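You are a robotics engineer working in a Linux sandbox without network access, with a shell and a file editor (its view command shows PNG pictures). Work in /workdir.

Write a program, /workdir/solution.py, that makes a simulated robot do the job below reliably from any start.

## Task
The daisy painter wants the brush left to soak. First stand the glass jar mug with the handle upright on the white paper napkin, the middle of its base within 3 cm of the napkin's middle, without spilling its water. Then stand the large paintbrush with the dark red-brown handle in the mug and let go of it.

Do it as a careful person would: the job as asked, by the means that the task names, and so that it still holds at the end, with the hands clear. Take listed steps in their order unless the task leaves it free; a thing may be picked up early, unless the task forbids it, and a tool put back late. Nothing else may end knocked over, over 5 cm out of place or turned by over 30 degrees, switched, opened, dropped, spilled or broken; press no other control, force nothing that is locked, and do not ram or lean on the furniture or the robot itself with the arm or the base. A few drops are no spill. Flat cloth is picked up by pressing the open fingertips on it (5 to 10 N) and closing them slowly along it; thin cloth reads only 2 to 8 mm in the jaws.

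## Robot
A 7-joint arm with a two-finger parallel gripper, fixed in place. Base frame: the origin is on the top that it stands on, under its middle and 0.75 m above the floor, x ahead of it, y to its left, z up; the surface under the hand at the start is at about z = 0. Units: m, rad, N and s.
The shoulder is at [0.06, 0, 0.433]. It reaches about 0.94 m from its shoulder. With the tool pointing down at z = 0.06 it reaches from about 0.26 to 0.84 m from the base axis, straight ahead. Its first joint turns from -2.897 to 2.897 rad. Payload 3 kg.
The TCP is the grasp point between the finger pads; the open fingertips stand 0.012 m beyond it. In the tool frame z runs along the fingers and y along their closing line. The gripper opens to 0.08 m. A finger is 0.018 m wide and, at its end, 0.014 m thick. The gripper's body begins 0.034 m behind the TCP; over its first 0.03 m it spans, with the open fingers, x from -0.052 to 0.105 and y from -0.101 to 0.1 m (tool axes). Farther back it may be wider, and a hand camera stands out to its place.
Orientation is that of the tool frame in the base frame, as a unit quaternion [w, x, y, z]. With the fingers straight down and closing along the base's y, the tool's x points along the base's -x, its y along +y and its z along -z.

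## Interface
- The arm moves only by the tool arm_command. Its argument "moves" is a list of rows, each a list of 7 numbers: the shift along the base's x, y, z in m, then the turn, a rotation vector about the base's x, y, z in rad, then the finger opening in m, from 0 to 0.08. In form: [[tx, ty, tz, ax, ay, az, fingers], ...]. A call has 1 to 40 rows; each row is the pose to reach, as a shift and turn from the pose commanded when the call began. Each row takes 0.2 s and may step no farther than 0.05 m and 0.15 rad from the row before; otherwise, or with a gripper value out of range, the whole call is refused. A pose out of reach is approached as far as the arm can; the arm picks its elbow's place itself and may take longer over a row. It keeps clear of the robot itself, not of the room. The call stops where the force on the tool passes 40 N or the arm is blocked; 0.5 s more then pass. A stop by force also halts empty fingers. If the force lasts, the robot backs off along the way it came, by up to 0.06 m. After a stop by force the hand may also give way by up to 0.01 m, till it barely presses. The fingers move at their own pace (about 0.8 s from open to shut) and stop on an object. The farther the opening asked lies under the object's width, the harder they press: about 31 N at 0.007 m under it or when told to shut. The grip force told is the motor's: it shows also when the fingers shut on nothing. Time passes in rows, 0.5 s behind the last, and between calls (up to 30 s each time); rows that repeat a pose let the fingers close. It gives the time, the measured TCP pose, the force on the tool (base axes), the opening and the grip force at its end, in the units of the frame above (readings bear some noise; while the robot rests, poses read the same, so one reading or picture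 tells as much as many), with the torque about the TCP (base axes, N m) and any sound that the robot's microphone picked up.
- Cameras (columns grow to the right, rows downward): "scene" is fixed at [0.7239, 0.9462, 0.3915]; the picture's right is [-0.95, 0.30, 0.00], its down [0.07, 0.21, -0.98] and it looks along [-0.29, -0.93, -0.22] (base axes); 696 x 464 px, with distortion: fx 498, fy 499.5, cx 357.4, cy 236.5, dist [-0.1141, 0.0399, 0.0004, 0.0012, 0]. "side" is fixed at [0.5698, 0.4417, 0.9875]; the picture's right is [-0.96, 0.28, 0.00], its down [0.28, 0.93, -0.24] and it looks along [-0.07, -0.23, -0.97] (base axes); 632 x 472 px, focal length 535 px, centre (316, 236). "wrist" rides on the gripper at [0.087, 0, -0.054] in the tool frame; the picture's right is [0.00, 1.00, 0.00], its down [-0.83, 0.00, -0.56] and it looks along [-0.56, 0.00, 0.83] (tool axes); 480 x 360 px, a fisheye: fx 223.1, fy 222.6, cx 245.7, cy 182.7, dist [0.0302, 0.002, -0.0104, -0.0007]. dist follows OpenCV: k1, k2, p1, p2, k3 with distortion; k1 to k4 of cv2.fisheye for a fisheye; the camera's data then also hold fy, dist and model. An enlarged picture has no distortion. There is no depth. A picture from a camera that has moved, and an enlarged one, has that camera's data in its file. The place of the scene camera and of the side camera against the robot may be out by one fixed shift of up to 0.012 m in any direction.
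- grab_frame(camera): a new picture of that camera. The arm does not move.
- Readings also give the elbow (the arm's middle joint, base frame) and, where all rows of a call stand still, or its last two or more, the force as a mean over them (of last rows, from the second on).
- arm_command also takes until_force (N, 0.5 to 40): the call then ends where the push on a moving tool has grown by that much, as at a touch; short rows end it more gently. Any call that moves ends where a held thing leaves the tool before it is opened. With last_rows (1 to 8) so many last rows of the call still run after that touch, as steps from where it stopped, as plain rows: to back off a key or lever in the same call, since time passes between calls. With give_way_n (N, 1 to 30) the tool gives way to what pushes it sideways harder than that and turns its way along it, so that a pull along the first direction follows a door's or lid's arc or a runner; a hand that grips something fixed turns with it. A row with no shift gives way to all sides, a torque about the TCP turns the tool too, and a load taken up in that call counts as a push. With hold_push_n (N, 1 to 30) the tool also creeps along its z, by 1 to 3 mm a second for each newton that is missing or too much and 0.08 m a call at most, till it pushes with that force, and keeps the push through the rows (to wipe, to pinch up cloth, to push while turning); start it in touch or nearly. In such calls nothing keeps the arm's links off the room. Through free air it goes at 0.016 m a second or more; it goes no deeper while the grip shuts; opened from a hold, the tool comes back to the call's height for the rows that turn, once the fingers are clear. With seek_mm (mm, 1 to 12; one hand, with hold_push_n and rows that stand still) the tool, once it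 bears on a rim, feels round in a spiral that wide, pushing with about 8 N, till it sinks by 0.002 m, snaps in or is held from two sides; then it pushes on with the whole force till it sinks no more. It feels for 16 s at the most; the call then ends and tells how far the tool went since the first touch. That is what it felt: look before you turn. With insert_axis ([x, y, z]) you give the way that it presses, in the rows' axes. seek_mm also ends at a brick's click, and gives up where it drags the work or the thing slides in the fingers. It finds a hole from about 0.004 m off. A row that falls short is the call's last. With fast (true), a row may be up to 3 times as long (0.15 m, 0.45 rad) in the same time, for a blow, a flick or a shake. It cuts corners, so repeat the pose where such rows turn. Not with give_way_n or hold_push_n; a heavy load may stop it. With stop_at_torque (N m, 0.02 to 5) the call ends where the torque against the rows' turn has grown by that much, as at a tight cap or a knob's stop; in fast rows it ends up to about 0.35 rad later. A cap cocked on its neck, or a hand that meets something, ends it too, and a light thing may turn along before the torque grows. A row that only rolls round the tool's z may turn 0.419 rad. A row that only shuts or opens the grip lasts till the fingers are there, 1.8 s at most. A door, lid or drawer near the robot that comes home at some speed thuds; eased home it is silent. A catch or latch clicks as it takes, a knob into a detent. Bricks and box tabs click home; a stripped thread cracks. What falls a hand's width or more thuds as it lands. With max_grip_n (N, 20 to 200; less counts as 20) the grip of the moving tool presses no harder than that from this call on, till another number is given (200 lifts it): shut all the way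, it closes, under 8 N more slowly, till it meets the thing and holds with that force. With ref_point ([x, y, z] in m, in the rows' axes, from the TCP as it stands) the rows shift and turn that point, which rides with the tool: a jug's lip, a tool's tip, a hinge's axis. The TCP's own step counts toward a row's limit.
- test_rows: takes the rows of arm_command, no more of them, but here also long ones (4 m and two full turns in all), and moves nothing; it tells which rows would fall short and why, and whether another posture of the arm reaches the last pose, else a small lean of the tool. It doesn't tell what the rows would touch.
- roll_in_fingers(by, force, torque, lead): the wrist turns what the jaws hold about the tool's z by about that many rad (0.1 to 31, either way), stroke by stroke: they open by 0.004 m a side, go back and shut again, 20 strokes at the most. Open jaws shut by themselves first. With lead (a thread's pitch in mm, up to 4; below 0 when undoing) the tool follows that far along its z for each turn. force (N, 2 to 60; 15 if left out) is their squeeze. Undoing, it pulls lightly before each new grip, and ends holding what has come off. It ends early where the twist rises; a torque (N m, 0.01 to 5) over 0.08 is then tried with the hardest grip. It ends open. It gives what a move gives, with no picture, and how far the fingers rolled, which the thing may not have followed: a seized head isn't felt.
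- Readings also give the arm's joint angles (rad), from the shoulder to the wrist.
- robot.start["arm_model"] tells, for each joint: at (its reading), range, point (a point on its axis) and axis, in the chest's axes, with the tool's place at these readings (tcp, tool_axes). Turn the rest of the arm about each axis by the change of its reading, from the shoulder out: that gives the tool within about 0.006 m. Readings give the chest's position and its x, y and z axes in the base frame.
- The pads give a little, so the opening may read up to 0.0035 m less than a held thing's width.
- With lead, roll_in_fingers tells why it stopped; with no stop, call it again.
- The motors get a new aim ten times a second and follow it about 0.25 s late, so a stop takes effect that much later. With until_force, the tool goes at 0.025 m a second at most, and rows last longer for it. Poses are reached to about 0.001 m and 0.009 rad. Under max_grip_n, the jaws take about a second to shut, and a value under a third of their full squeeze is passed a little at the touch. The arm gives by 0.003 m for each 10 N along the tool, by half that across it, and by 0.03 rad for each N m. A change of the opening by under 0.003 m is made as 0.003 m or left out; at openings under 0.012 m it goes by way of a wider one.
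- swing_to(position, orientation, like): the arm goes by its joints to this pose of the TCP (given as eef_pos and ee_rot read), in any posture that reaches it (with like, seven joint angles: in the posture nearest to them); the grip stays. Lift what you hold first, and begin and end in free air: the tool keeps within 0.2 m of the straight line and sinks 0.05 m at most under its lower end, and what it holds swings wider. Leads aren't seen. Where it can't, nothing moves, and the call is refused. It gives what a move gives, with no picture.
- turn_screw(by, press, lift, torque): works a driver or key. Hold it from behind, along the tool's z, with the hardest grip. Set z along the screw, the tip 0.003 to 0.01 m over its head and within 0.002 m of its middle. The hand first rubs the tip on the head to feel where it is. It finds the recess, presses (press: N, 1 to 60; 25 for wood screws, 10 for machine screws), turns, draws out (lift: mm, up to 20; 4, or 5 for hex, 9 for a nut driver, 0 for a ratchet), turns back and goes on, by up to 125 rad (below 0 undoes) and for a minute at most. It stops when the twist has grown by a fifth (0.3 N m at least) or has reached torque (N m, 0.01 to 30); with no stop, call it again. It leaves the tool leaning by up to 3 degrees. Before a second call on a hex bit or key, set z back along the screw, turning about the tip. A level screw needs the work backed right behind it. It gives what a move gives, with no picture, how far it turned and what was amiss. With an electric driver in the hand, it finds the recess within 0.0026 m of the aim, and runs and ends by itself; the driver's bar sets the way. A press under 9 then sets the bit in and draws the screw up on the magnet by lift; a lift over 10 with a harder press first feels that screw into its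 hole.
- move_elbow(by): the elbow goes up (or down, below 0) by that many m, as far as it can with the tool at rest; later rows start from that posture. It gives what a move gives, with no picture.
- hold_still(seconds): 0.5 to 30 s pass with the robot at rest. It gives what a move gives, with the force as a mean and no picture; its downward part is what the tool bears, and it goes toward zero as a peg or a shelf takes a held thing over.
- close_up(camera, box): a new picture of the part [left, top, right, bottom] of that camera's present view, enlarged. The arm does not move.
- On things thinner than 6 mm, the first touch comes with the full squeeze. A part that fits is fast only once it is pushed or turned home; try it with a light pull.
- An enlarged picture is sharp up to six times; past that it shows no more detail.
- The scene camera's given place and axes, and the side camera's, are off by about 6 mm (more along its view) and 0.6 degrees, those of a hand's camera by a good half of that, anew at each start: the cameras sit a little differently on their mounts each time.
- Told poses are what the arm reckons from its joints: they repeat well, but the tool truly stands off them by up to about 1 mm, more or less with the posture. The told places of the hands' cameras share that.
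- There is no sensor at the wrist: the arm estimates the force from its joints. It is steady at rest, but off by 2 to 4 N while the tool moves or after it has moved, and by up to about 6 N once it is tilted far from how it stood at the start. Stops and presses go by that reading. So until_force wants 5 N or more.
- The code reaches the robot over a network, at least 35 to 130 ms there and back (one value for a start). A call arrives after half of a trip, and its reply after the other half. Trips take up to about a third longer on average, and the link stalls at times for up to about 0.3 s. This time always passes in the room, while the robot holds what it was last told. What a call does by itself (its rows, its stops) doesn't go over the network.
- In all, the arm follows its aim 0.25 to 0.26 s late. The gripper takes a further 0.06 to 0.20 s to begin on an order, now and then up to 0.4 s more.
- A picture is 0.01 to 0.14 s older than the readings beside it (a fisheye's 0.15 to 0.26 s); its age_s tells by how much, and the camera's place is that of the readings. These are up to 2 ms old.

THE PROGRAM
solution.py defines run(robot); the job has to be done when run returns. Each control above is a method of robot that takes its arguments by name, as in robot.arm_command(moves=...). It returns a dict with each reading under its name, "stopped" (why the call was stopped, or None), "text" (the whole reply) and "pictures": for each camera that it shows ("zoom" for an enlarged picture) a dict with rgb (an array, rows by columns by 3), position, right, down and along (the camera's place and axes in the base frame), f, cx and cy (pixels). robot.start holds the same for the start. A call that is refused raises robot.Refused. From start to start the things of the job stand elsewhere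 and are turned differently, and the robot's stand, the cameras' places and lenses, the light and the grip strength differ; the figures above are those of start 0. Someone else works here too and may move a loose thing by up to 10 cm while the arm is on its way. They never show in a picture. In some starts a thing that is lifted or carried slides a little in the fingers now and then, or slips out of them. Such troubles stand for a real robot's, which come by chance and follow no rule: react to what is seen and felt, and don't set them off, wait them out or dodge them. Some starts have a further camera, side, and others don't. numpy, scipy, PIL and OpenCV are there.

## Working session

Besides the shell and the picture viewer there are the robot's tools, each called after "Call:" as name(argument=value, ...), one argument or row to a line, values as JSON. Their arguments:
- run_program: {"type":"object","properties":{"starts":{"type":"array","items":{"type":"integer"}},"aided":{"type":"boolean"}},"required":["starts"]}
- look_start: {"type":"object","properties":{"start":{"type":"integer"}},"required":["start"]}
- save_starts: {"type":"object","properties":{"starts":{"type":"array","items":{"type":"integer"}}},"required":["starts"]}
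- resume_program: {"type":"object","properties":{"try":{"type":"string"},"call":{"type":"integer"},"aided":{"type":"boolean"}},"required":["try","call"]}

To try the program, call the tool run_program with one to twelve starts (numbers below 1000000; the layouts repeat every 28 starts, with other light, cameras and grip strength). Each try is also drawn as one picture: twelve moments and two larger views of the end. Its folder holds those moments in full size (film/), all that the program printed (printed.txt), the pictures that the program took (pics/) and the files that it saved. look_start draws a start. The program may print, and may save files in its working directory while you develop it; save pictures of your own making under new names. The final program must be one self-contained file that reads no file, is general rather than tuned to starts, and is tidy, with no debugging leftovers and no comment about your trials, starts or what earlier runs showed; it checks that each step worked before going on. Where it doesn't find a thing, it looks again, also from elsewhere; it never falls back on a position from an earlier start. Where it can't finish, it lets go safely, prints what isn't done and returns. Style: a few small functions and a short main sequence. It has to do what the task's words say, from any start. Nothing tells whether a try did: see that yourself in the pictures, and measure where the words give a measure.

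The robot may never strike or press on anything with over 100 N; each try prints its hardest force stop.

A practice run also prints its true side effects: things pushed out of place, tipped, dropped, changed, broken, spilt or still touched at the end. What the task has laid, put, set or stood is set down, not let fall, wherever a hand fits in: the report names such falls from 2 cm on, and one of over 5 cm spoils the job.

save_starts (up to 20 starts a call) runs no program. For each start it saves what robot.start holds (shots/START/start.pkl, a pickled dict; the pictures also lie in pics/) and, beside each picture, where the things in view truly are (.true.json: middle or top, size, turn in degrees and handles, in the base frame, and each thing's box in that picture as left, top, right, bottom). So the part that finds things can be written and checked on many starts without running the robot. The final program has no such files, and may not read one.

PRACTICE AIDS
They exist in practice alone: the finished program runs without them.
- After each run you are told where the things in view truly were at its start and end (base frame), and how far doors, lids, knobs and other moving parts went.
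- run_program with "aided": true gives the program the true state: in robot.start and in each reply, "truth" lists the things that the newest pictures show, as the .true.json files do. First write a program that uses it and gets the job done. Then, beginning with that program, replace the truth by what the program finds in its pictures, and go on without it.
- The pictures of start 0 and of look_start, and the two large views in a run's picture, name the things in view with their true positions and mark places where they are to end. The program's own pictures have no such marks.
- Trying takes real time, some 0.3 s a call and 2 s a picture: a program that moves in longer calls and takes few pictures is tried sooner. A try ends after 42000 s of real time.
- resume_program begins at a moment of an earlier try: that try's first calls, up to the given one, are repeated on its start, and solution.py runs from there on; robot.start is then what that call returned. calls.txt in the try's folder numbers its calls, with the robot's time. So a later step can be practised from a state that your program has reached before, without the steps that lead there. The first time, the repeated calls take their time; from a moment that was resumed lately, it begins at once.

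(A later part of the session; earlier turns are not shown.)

View /workdir/dev/m1.png

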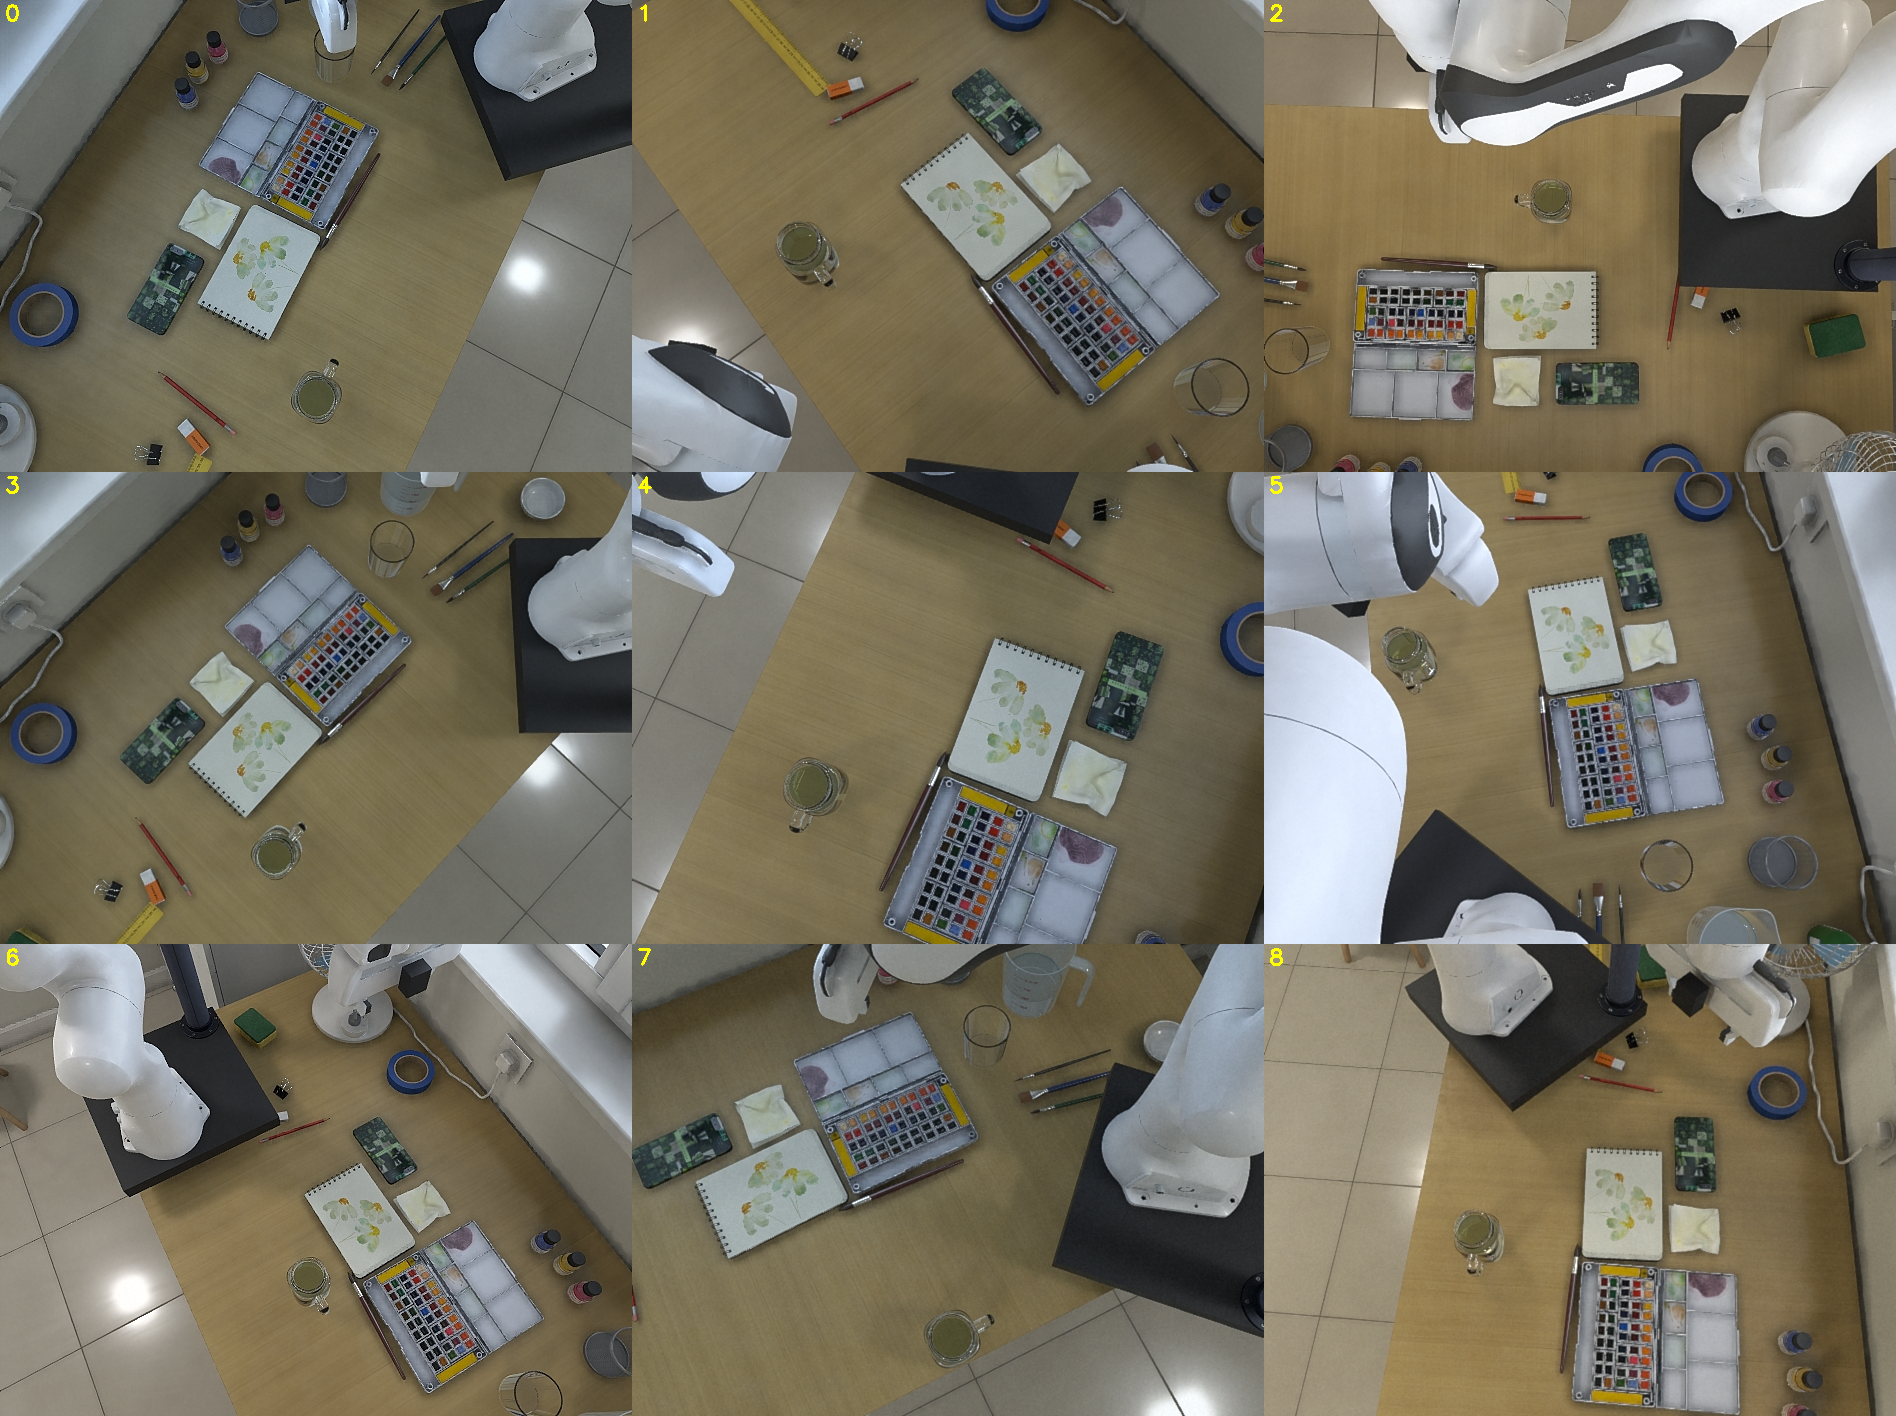

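View /workdir/dev/m2.png

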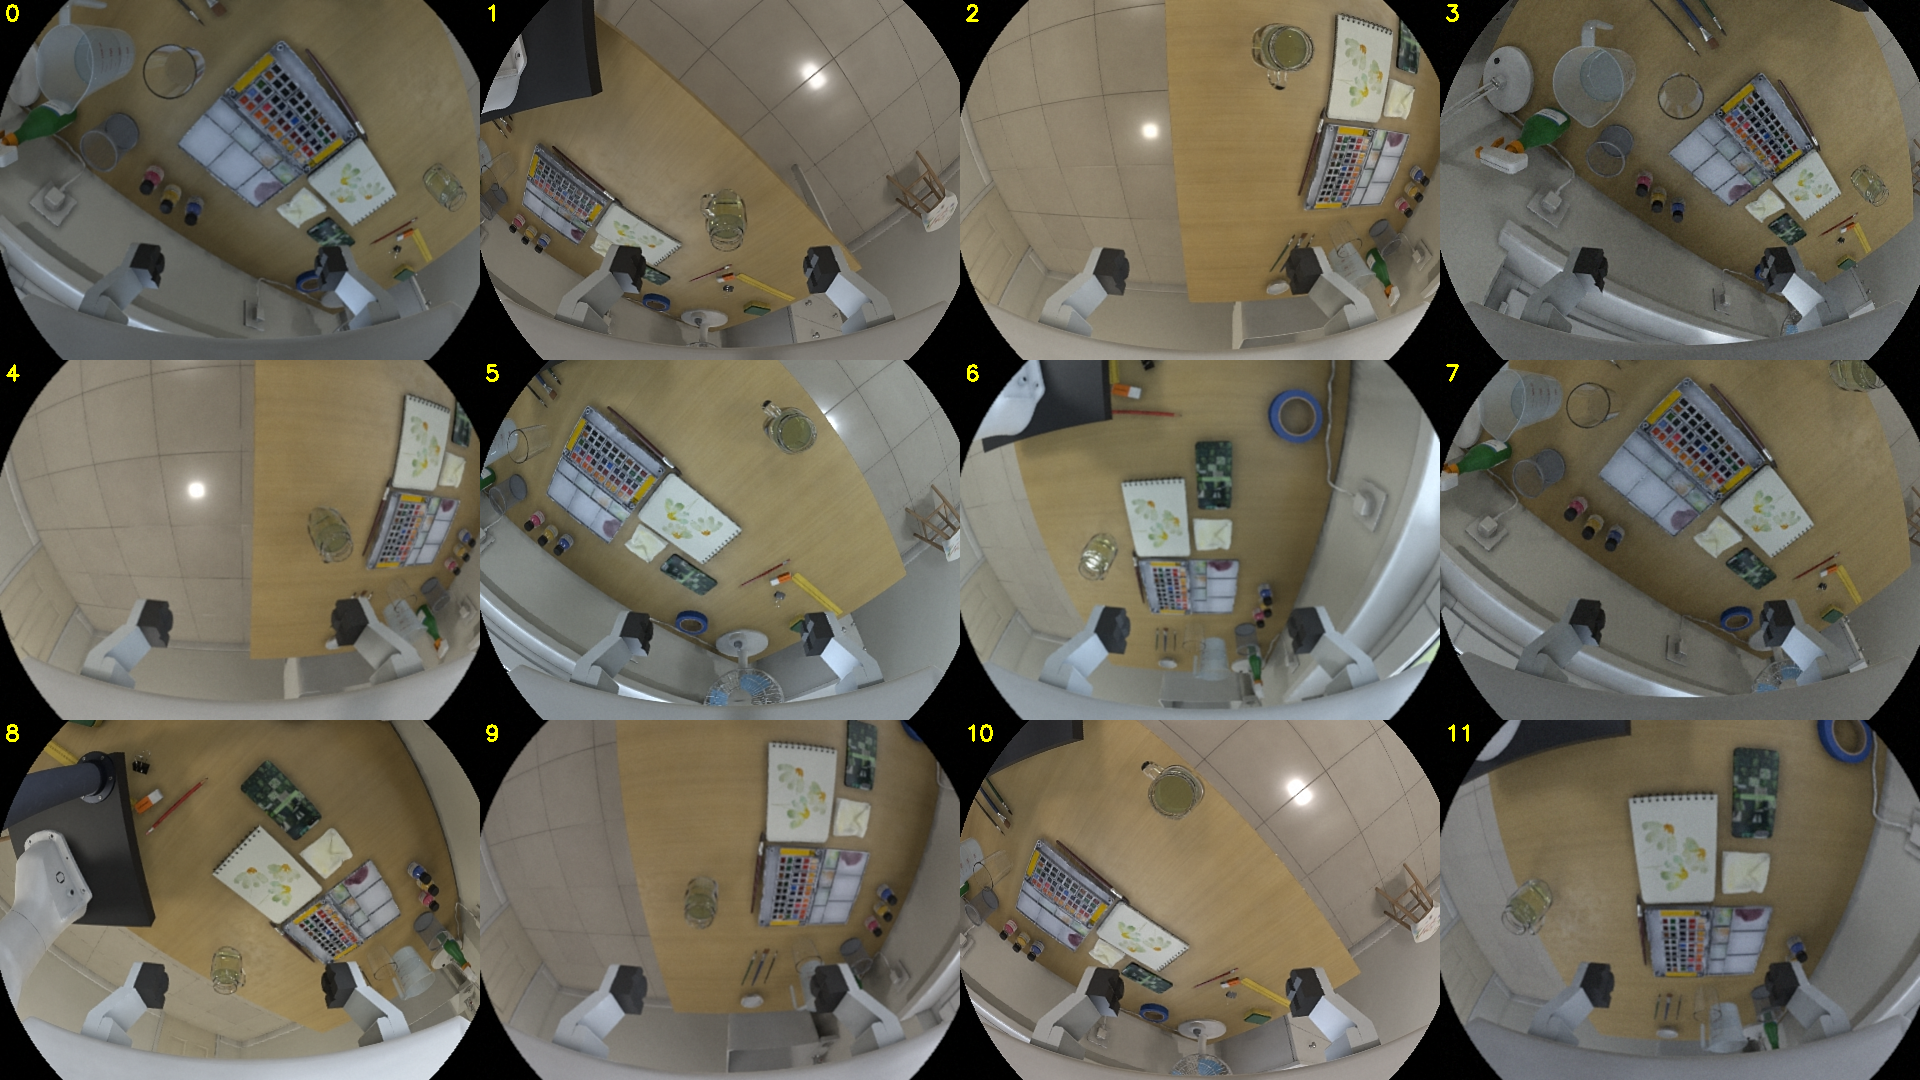

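View /workdir/dev/m3.png

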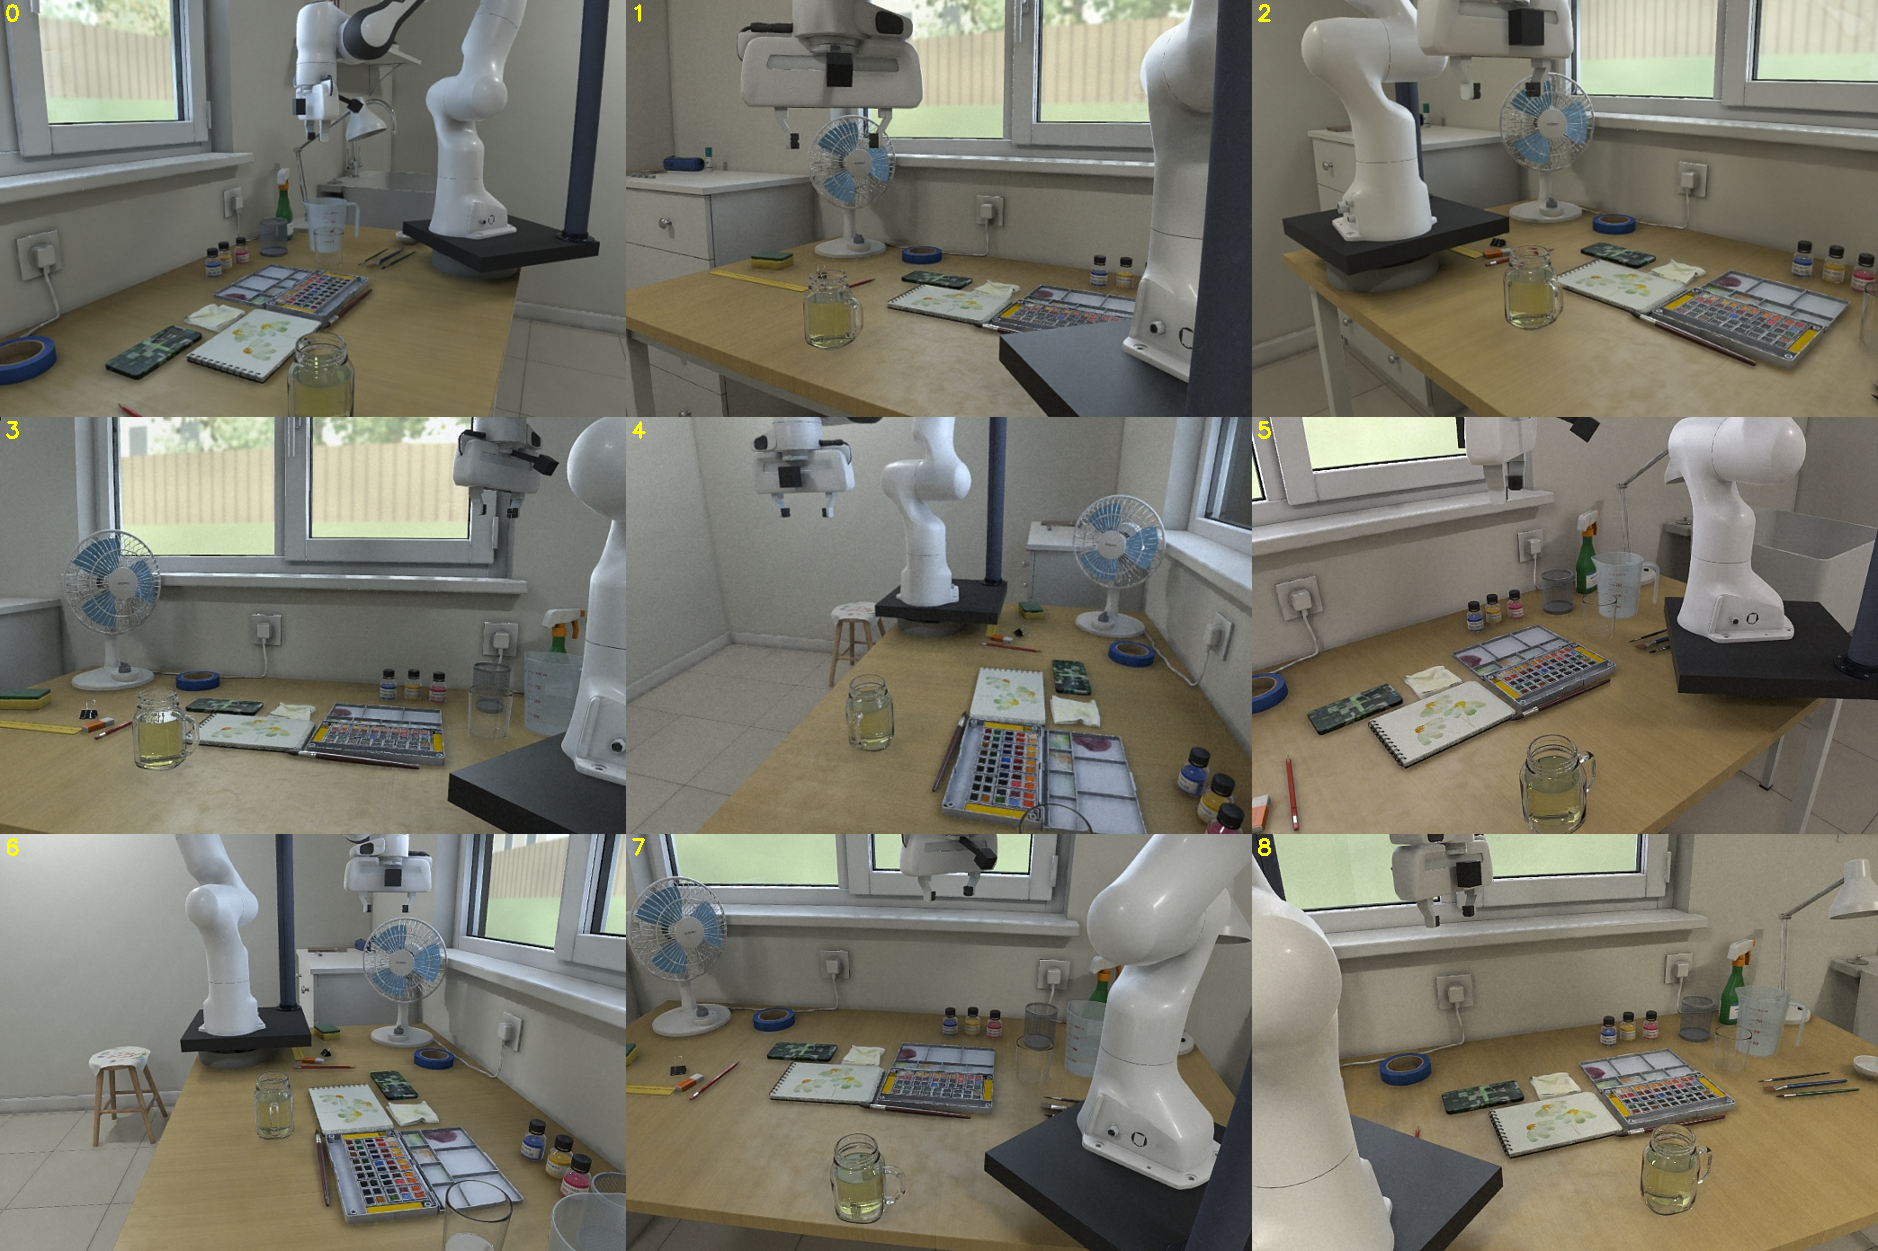

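```bash
cd /workdir && cat > dev/lib0.py <<'E'
import numpy as np, cv2, pickle
from scipy.spatial.transform import Rotation as Rot

def quat(q): return Rot.from_quat([q[1],q[2],q[3],q[0]])
def down(yaw, pitch=0.0):
    # tool x points along heading yaw
    x=np.array([np.cos(yaw),np.sin(yaw),0]); z=np.array([0,0,-1.]); y=np.cross(z,x)
    return Rot.from_matrix(np.c_[x,y,z])*Rot.from_rotvec([0,pitch,0])
def project(cam,P):
    P=np.asarray(P,float)-cam['position']
    x,y,z=P@cam['right'],P@cam['down'],P@cam['along']
    m=cam.get('model')
    if m=='fisheye':
        r=np.hypot(x,y)+1e-12; t=np.arctan2(r,z); k=cam['dist']
        td=t*(1+k[0]*t**2+k[1]*t**4+k[2]*t**6+k[3]*t**8); a,b=x*td/r,y*td/r
    else:
        a,b=x/z,y/z
        if m=='radial':
            k1,k2,p1,p2,k3=cam['dist']; r2=a*a+b*b; g=1+k1*r2+k2*r2*r2+k3*r2**3
            a,b=a*g+2*p1*a*b+p2*(r2+2*a*a), b*g+p1*(r2+2*b*b)+2*p2*a*b
    return np.stack([cam['f']*a+cam['cx'],cam.get('fy',cam['f'])*b+cam['cy']],-1)
class Arm:
    def __init__(s,robot):
        s.r=robot; s.last=robot.start; s.g=0.08
    @property
    def p(s): return np.array(s.last['eef_pos'])
    @property
    def R(s): return quat(s.last['ee_rot'])
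    def go(s,p=None,R=None,g=None,step=0.04,turn=0.12,**kw):
        p=s.p if p is None else np.array(p,float); R=s.R if R is None else R
        if g is not None: s.g=g
        d=p-s.p; w=(R*s.R.inv()).as_rotvec()
        n=max(1,int(np.ceil(max(np.linalg.norm(d)/step,np.linalg.norm(w)/turn))))
        n=min(n,40)
        rows=[[*(d*t),*(w*t),s.g] for t in np.arange(1,n+1)/n]
        s.last=s.r.arm_command(moves=[[float(v) for v in r] for r in rows],**kw)
        return s.last
def zoom(robot,name,cam,P,half):
    u,v=project(cam,P)
    H,W=cam['rgb'].shape[:2]
    box=[int(max(0,u-half)),int(max(0,v-half*0.75)),int(min(W,u+half)),int(min(H,v+half*0.75))]
    return robot.close_up(camera=name,box=box)
E
cat dev/lib0.py > solution.py; cat >> solution.py <<'E'
def run(robot):
    a=Arm(robot)
    T={t['name']:t for t in robot.start['truth']} if isinstance(robot.start['truth'],list) else robot.start['truth']
    print(type(robot.start['truth']))
    mug=np.array(T['glass jar mug']['centre']); br=np.array(T['large round paintbrush']['centre']); nap=np.array(T['paper napkin']['centre'])
    out=[]
    pics=robot.start['pictures']
    for nm,P,h in [('scene',mug,90),('scene',br,110),('scene',nap,60),('side',br,110),('side',mug,55),('scene',a.p+[0,0,0.04],110)]:
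        try:
            r=zoom(robot,nm,pics[nm],P,h); out.append(r)
            print(r['text']); print({k:(v if k!='rgb' else v.shape) for k,v in r['pictures']['zoom'].items()}, list(r))
        except robot.Refused as e: print('ref',e)
    for P,h,z in [(mug,70,0.25),(br,130,0.18),(nap,70,0.2)]:
        a.go([P[0],P[1],0.3]); r=a.go([P[0],P[1],z]); print(r['text'], list(r['pictures']))
        cam=robot.grab_frame(camera='wrist')['pictures']['wrist']
        out.append(cam)
        r=zoom(robot,'wrist',cam,P,h); out.append(r)
        print({k:(v if k!='rgb' else v.shape) for k,v in r['pictures']['zoom'].items()})
        a.go([P[0],P[1],0.3])
    pickle.dump(out,open('out.pkl','wb'))
E
```

```text
(no output)
```

Call:
run_program(
  starts=[2],
  aided=true,
)

```text
start 2: the program ran to its end; ended at 15 s after 21 calls; force stops 0; side effects: none; picture: runs/003_start2/film.png
truly, at the start (base frame, m): glass jar mug middle [0.397, 0.067, 0.059], turned 0.0 degrees; paper napkin middle [0.437, 0.405, 0.003], its own corners [[0.395, 0.357, 0.0], [0.396, 0.357, 0.001], [0.4, 0.36, 0.015], [0.395, 0.365, 0.012]], 24% lying open; large round paintbrush middle [0.596, 0.186, 0.005], turned 178.0 degrees
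truly, at the end (base frame, m): glass jar mug middle [0.397, 0.067, 0.059], turned 0.0 degrees; paper napkin middle [0.437, 0.405, 0.003], its own corners [[0.395, 0.357, 0.0], [0.396, 0.357, 0.001], [0.4, 0.36, 0.015], [0.395, 0.365, 0.012]], 24% lying open; large round paintbrush middle [0.596, 0.186, 0.005], turned 178.0 degrees; short sponge piece middle [0.53, 0.313, 0.007]; daisy painting middle [0.395, 0.27, 0.011], its own corners [[0.294, 0.194, 0.011], [0.5, 0.2, 0.011], [0.495, 0.346, 0.011], [0.29, 0.339, 0.011]], 100% lying open; white paint pan middle [0.551, 0.323, 0.007], turned 0.0 degrees; sketchbook middle [0.397, 0.27, 0.007], turned 2.0 degrees; scarlet paint pan middle [0.551, 0.302, 0.007], turned 0.0 degrees; flesh tint paint pan middle [0.567, 0.323, 0.007], turned 1.0 degrees; phone middle [0.285, 0.405, 0.005], turned 2.0 degrees; pan tray middle [0.559, 0.302, 0.007], turned 0.0 degrees; long sponge strip middle [0.53, 0.27, 0.007]; bright red paint pan middle [0.567, 0.302, 0.007], turned 0.0 degrees; deep violet paint pan middle [0.551, 0.282, 0.007], turned 1.0 degrees; lemon yellow paint pan middle [0.589, 0.323, 0.007], turned 0.0 degrees; violet paint pan middle [0.567, 0.282, 0.007], turned 0.0 degrees
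has an f, cx and cy of its own
{'position': array([ 0.9575, -0.4339,  0.3727]), 'right': array([0.7203, 0.6937, 0.    ]), 'down': array([ 0.1684, -0.1748, -0.9701]), 'along': array([-0.673 ,  0.6987, -0.2427]), 'f': 1739.5, 'cx': 591.0, 'cy': 748.3, 'age_s': 0.055, 'rgb': (460, 696, 3)} ['stopped', 'text', '3.07 times; it has an f, cx and cy of its own', 'truth', 'pictures']
time_s: 3.0
eef_pos: [0.3973, 0.0669, 0.2502]
ee_rot: [0.0, 0.0, 1.0, 0.0]
contact_force: [-3.0, 1.2, 1.2]
wrist_torque: [0.03, -0.3, 0.04]
gripper_width: 0.08
finger_force: 0.0
joint angles: [0.031, -0.243, 0.188, 2.899, 0.099, 0.482, 0.127]
elbow: [0.062, 0.0159, 0.7589]
joints allow a turn about the tool's z of: [2.618, -4.538]
chest position: [-0.0, -0.0, 0.4332]
chest axes: [[1.0, 0.0, 0.0], [0.0, 1.0, 0.0], [0.0, 0.0, 1.0]] []
{'position': array([0.3107, 0.0669, 0.3027]), 'right': array([4.e-04, 1.e+00, 6.e-04]), 'down': array([ 8.267e-01, -7.000e-04,  5.626e-01]), 'along': array([ 5.626e-01,  2.000e-04, -8.267e-01]), 'f': 683.7, 'cx': 242.4, 'cy': 439.1, 'age_s': 0.192, 'rgb': (480, 480, 3)}
time_s: 7.0
eef_pos: [0.5959, 0.186, 0.1803]
ee_rot: [0.001, 0.0, 1.0, 0.0]
contact_force: [-3.3, 2.3, 0.8]
wrist_torque: [-0.27, -0.42, 0.09]
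gripper_width: 0.08
finger_force: 0.0
joint angles: [0.122, 0.476, 0.202, 2.149, -0.183, 0.532, 0.459]
elbow: [0.273, 0.0431, 0.6771]
joints allow a turn about the tool's z of: [2.443, -4.712]
chest position: [-0.0, -0.0, 0.4332]
chest axes: [[1.0, 0.0, 0.0], [0.0, 1.0, 0.0], [0.0, 0.0, 1.0]] []
{'position': array([0.5094, 0.1857, 0.2323]), 'right': array([0.e+00, 1.e+00, 2.e-04]), 'down': array([ 8.264e-01, -1.000e-04,  5.630e-01]), 'along': array([ 5.630e-01,  2.000e-04, -8.264e-01]), 'f': 306.6, 'cx': 241.5, 'cy': 344.9, 'age_s': 0.194, 'rgb': (480, 480, 3)}
time_s: 13.1
eef_pos: [0.437, 0.4059, 0.2004]
ee_rot: [0.0, 0.0, 1.0, 0.001]
contact_force: [-2.1, 1.9, -0.2]
wrist_torque: [-0.05, -0.17, 0.07]
gripper_width: 0.08
finger_force: 0.0
joint angles: [0.456, 0.419, 0.353, 2.201, -0.267, 0.559, 1.007]
elbow: [0.226, 0.1131, 0.6899]
joints allow a turn about the tool's z of: [1.92, -5.236]
chest position: [-0.0, -0.0, 0.4332]
chest axes: [[1.0, 0.0, 0.0], [0.0, 1.0, 0.0], [0.0, 0.0, 1.0]] []
{'position': array([0.3506, 0.4055, 0.253 ]), 'right': array([9.e-04, 1.e+00, 9.e-04]), 'down': array([ 0.8266, -0.0012,  0.5628]), 'along': array([ 5.628e-01,  2.000e-04, -8.266e-01]), 'f': 682.5, 'cx': 242.4, 'cy': 442.2, 'age_s': 0.219, 'rgb': (480, 480, 3)}
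```

```bash
cd /workdir && ls runs/003_start2 runs/003_start2/pics; head -c 1500 runs/003_start2/printed.txt; cat runs/003_start2/calls.txt | cut -c1-200; python3 - <<'E'
import pickle,cv2,numpy as np
o=pickle.load(open('runs/003_start2/out.pkl','rb'))
ims=[(r['pictures']['zoom'] if 'pictures' in r else r)['rgb'][:,:,::-1] for r in o]
def pad(i,W,H):
    z=np.zeros((H,W,3),np.uint8); z[:i.shape[0],:i.shape[1]]=i[:H,:W]; return z
print([i.shape for i in ims])
a=[pad(i,696,522) for i in ims[:6]]
cv2.imwrite('dev/m1.png',np.vstack([np.hstack(a[:3]),np.hstack(a[3:])]))
a=[pad(i,480,480) for i in ims[6:]]
cv2.imwrite('dev/m2.png',np.vstack([np.hstack(a[0::2]),np.hstack(a[1::2])]))
E
```

```text
runs/003_start2:
calls.txt
film
film.png
out.pkl
pics
printed.txt
solution.py

runs/003_start2/pics:
000_scene.json
000_scene.png
000_side.json
000_side.png
000_wrist.json
000_wrist.png
001_zoom.json
001_zoom.png
002_zoom.json
002_zoom.png
003_zoom.json
003_zoom.png
004_zoom.json
004_zoom.png
005_zoom.json
005_zoom.png
006_zoom.json
006_zoom.png
009_wrist.json
009_wrist.png
010_zoom.json
010_zoom.png
015_wrist.json
015_wrist.png
016_zoom.json
016_zoom.png
021_wrist.json
021_wrist.png
022_zoom.json
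022_zoom.png
<class 'list'>
3.36 times; it has an f, cx and cy of its own
{'position': array([ 0.9575, -0.4339,  0.3727]), 'right': array([0.7203, 0.6937, 0.    ]), 'down': array([ 0.1684, -0.1748, -0.9701]), 'along': array([-0.673 ,  0.6987, -0.2427]), 'f': 1905.3, 'cx': 486.3, 'cy': -62.1, 'age_s': 0.056, 'rgb': (460, 696, 3)} ['stopped', 'text', '3.36 times; it has an f, cx and cy of its own', 'truth', 'pictures']
2.68 times; it has an f, cx and cy of its own
{'position': array([ 0.9575, -0.4339,  0.3727]), 'right': array([0.7203, 0.6937, 0.    ]), 'down': array([ 0.1684, -0.1748, -0.9701]), 'along': array([-0.673 ,  0.6987, -0.2427]), 'f': 1517.5, 'cx': 6.8, 'cy': -145.6, 'age_s': 0.069, 'rgb': (460, 696, 3)} ['stopped', 'text', '2.68 times; it has an f, cx and cy of its own', 'truth', 'pictures']
5.04 times; it has an f, cx and cy of its own
{'position': array([ 0.9575, -0.4339,  0.3727]), 'right': array([0.7203, 0.6937, 0.    ]), 'down': array([ 0.1684, -0.1748, -0.9701]), 'along': array([-0.673 ,  0.6987, -0.2427]), 'f': 2856.2, 'cx': -230.5, 'cy': -118.1, 'age_s': 0.082, 'rgb': (460, 696, 3)} ['stopped', 'text', '5.04 times; it has an f, cx and cy of its own', 'truth', 'pictures']
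2.86 times; it has an f, cx and cy of its own
{'position': array([0.3272, 0.2087, 1.0411]), 'right': array([-0.9995, -0.0325,  0.    ]), 'down': array([-0.0324,  0.9966, -0.0752]), 'along': array([ 0.0024, -0.0752, -0.9972]), 'f': 1511.7, 'cx': 707.9, 'cy': 168.8, 'age_s': 0.053, 'rgb': (472, 632, 3)} ['1 0.1 s close_up
2 0.2 s close_up
3 0.2 s close_up
4 0.3 s close_up
5 0.4 s close_up
6 0.5 s close_up
7 2.0 s arm_command
8 3.0 s arm_command
9 3.0 s grab_frame
10 3.1 s close_up
11 4.1 s arm_command
12 5.9 s arm_command
13 7.0 s arm_command
14 7.1 s grab_frame
15 7.2 s close_up
16 8.4 s arm_command
17 11.1 s arm_command
18 13.1 s arm_command
19 13.1 s grab_frame
20 13.2 s close_up
21 14.5 s arm_command
[(460, 696, 3), (460, 696, 3), (460, 696, 3), (472, 632, 3), (472, 632, 3), (460, 696, 3), (360, 480, 3), (480, 480, 3), (360, 480, 3), (480, 480, 3), (360, 480, 3), (480, 480, 3)]
```

View /workdir/dev/m1.png

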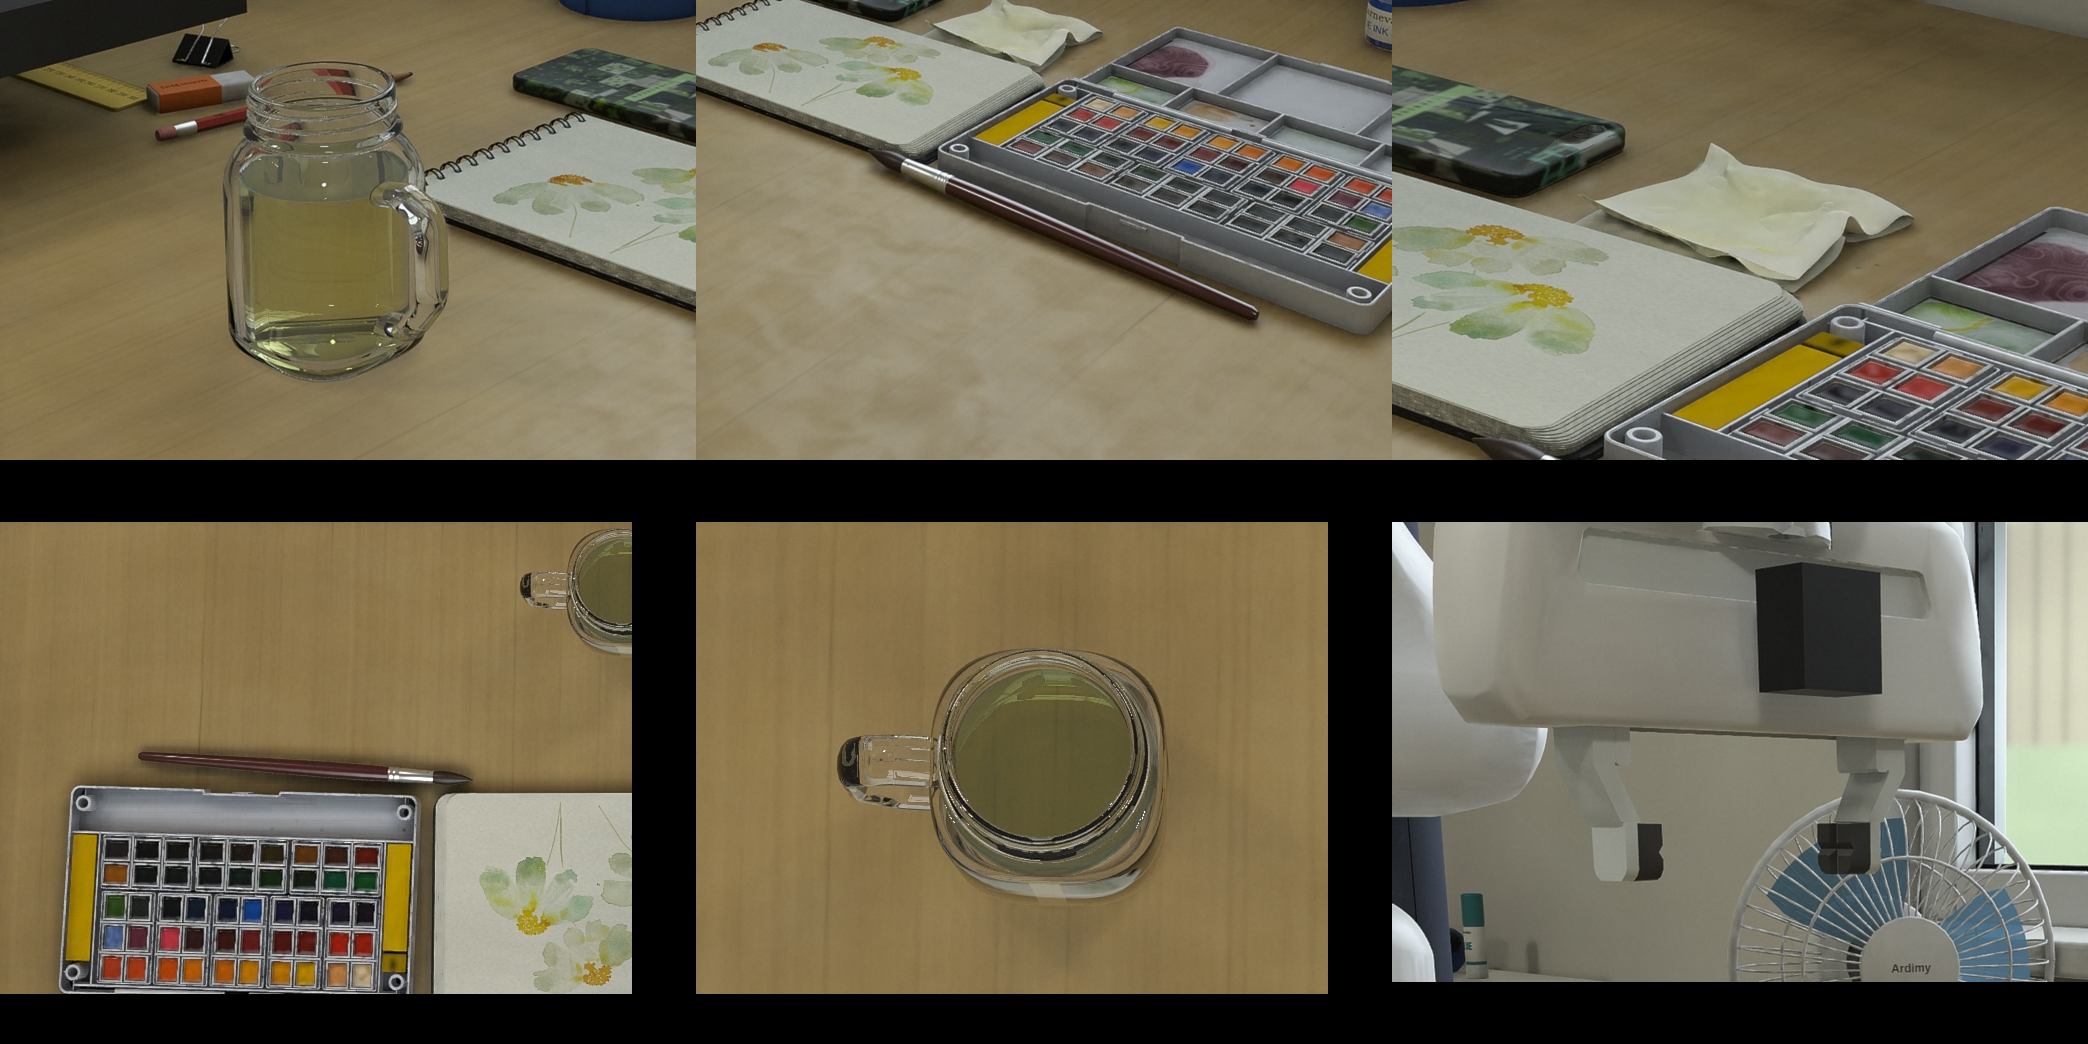

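View /workdir/dev/m2.png

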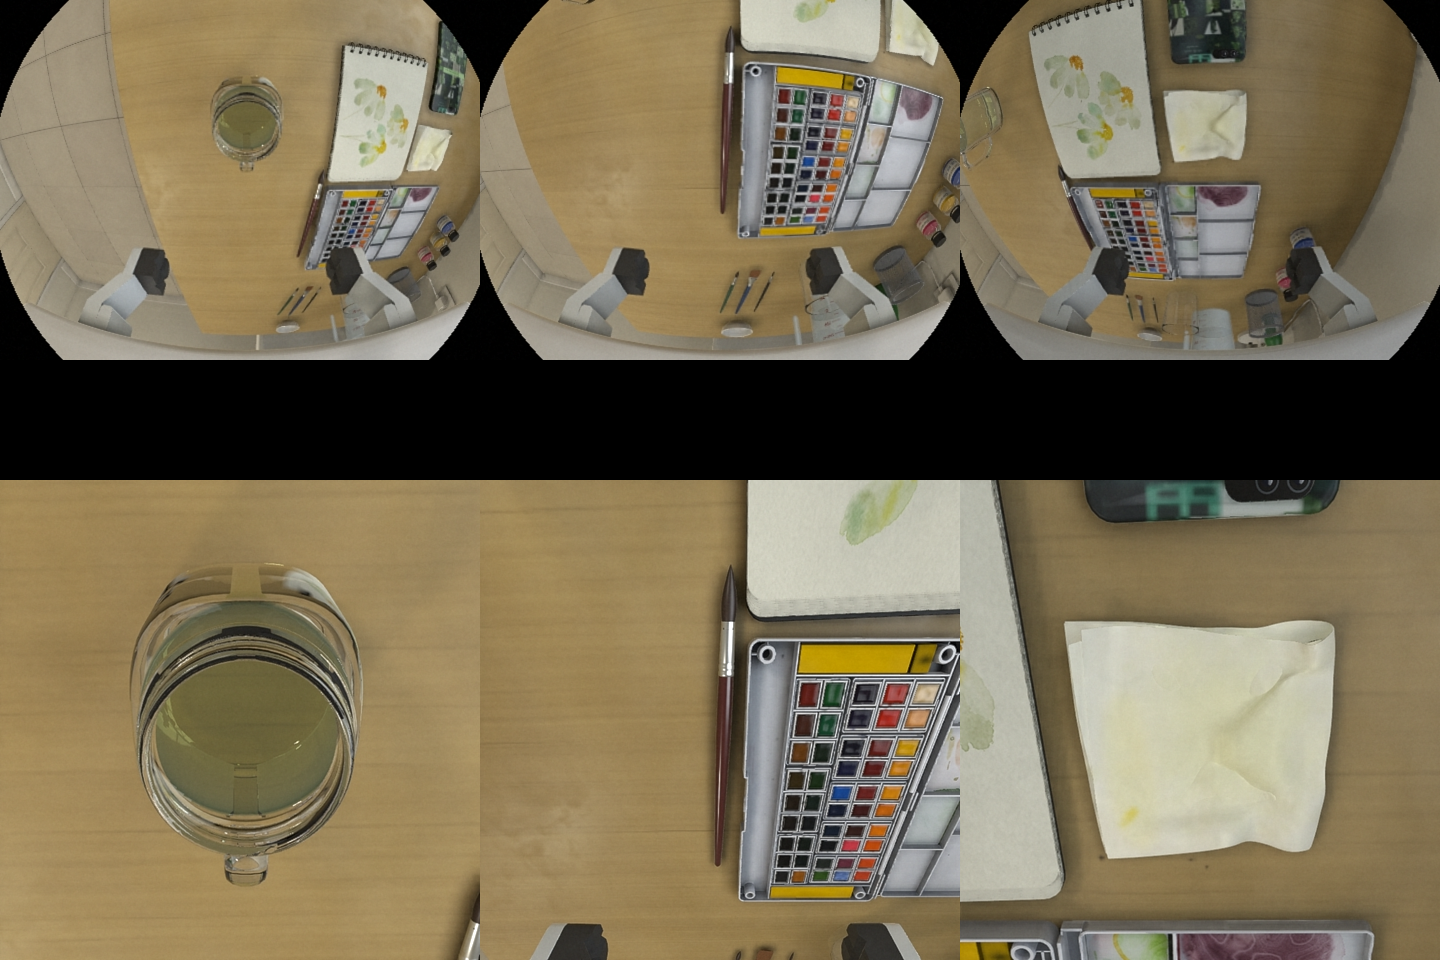

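```bash
cd /workdir && cat dev/lib0.py > solution.py; cat >> solution.py <<'E'
def test(a,p,R):
    d=np.array(p)-a.p; w=(R*a.R.inv()).as_rotvec()
    rows=[[*map(float,d*t),*map(float,w*t),0.08] for t in np.linspace(0.1,1,10)]
    try: return a.r.test_rows(moves=rows)
    except a.r.Refused as e: return {'text':'REF '+str(e)}
def run(robot):
    a=Arm(robot)
    T={t['name']:t for t in robot.start['truth']}
    mug=np.array(T['glass jar mug']['centre']); br=np.array(T['large round paintbrush']['centre']); nap=np.array(T['paper napkin']['centre'])
    yaw=np.radians(T['large round paintbrush']['yaw']); d=np.array([np.cos(yaw),np.sin(yaw),0]); n=np.array([-d[1],d[0],0])
    out=[]
    R=down(yaw+np.pi)
    end=br-0.1125*d
    a.go([a.p[0],a.p[1],0.3]); a.go([*(br[:2]),0.25],R)
    for s in (0.02,0.04,0.06):
        for pit in (0,0.2,-0.2):
            P=end+s*d; P[2]=0.013
            r=test(a,P,down(yaw+np.pi,pit)); print(s,pit,{k:v for k,v in r.items() if k not in('truth','pictures')})
    for off in (-0.02,0.06):
        P=end+0.05*d+off*n
        cp=P+0.087*d
        a.go([cp[0],cp[1],0.1],R,g=0.025); a.go([cp[0],cp[1],0.1],R)
        cam=robot.grab_frame(camera='wrist')['pictures']['wrist']; out.append(cam)
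        out.append(zoom(robot,'wrist',cam,end+0.08*d,90)['pictures']['zoom'])
        out.append(zoom(robot,'wrist',cam,end+0.16*d,90)['pictures']['zoom'])
    out.append(zoom(robot,'wrist',cam,a.p,60)['pictures']['zoom'])
    cam=robot.grab_frame(camera='scene')['pictures']['scene']
    out.append(zoom(robot,'scene',cam,a.p,50)['pictures']['zoom'])
    out.append(zoom(robot,'scene',cam,a.p+[0,0,0.03],120)['pictures']['zoom'])
    pickle.dump(out,open('out.pkl','wb'))
E
```

```text
(no output)
```

Call:
run_program(
  starts=[1],
  aided=true,
)

```text
start 1: the program ran to its end; ended at 9 s after 25 calls; force stops 0; side effects: none; picture: runs/004_start1/film.png
truly, at the start (base frame, m): glass jar mug middle [0.409, 0.401, 0.059], turned -135.0 degrees; paper napkin middle [0.613, 0.041, 0.003], its own corners [[0.61, 0.104, 0.0], [0.609, 0.104, 0.001], [0.609, 0.099, 0.015], [0.615, 0.099, 0.012]], 24% lying open; large round paintbrush middle [0.347, 0.084, 0.005], turned 43.0 degrees
truly, at the end (base frame, m): glass jar mug middle [0.409, 0.401, 0.059], turned -135.0 degrees; paper napkin middle [0.613, 0.041, 0.003], its own corners [[0.61, 0.104, 0.0], [0.609, 0.104, 0.001], [0.609, 0.099, 0.015], [0.615, 0.099, 0.012]], 24% lying open; large round paintbrush middle [0.347, 0.084, 0.005], turned 43.0 degrees; burnt sienna paint pan middle [0.405, 0.06, 0.007], turned -46.0 degrees; red ochre paint pan middle [0.419, 0.074, 0.007], turned -45.0 degrees; raw sienna paint pan middle [0.39, 0.045, 0.007], turned -46.0 degrees; raw umber paint pan middle [0.374, 0.029, 0.007], turned -45.0 degrees; pan tray middle [0.41, 0.054, 0.007], turned -45.0 degrees; viridian paint pan middle [0.416, 0.048, 0.007], turned -45.0 degrees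; emerald paint pan middle [0.431, 0.062, 0.007], turned -45.0 degrees; burnt umber paint pan middle [0.36, 0.015, 0.007], turned -44.0 degrees; deep green paint pan middle [0.402, 0.034, 0.007], turned -45.0 degrees; sap green paint pan middle [0.386, 0.018, 0.007], turned -45.0 degrees; pan tray middle [0.366, 0.009, 0.007], turned -45.0 degrees; sepia paint pan middle [0.346, 0.0, 0.007], turned -44.0 degrees; long sponge strip middle [0.453, 0.07, 0.007]
body; short by 0.015 m and 0.017 rad; another posture of the arm reaches the last pose)"}
0.02 -0.2 {'stopped': None, 'text': "would fall short: row 2, 3, 4, 5, 6, 7, 8, 9, 10 (row 2: the arm would meet the robot's body; short by 0.01 m and 0.0 rad; another posture of the arm reaches the last pose)", 'would fall short': "row 2, 3, 4, 5, 6, 7, 8, 9, 10 (row 2: the arm would meet the robot's body; short by 0.01 m and 0.0 rad; another posture of the arm reaches the last pose)"}
0.04 0 {'stopped': None, 'text': "would fall short: row 3, 4, 5, 6, 7, 8, 9, 10 (row 3: the arm would meet the robot's body; short by 0.005 m and 0.0 rad; another posture of the arm reaches the last pose)", 'would fall short': "row 3, 4, 5, 6, 7, 8, 9, 10 (row 3: the arm would meet the robot's body; short by 0.005 m and 0.0 rad; another posture of the arm reaches the last pose)"}
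0.04 0.2 {'stopped': None, 'text': 'would fall short: row 4, 5, 6, 7, 8, 9, 10 (row 4: joint 4 at its end (1 is at the shoulder); short by 0.009 m and 0.0 rad; another posture of the arm reaches the last pose)', 'would fall short': 'row 4, 5, 6, 7, 8, 9, 10 (row 4: joint 4 at its end (1 is at the shoulder); short by 0.009 m and 0.0 rad; another posture of the arm reaches the last pose)'}
0.04 -0.2 {'stopped': None, 'text': "would fall short: row 2, 3, 4, 5, 6, 7, 8, 9, 10 (row 2: the arm would meet the robot's body; short by 0.003 m and 0.0 rad; another posture of the arm reaches the last pose)", 'would fall short': "row 2, 3, 4, 5, 6, 7, 8, 9, 10 (row 2: the arm would meet the robot's body; short by 0.003 m and 0.0 rad; another posture of the arm reaches the last pose)"}
0.06 0 {'stopped': None, 'text': "would fall short: row 4, 5, 6, 7, 8, 9, 10 (row 4: the arm would meet the robot's body; short by 0.02 m and 0.0 rad; another posture of the arm reaches the last pose)", 'would fall short': "row 4, 5, 6, 7, 8, 9, 10 (row 4: the arm would meet the robot's body; short by 0.02 m and 0.0 rad; another posture of the arm reaches the last pose)"}
0.06 0.2 {'stopped': None, 'text': 'every row is in reach', 'every row is in reach': ''}
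0.06 -0.2 {'stopped': None, 'text': "would fall short: row 3, 4, 5, 6, 7, 8, 9, 10 (row 3: the arm would meet the robot's body; short by 0.017 m and 0.017 rad; another posture of the arm reaches the last pose)", 'would fall short': "row 3, 4, 5, 6, 7, 8, 9, 10 (row 3: the arm would meet the robot's body; short by 0.017 m and 0.017 rad; another posture of the arm reaches the last pose)"}
```

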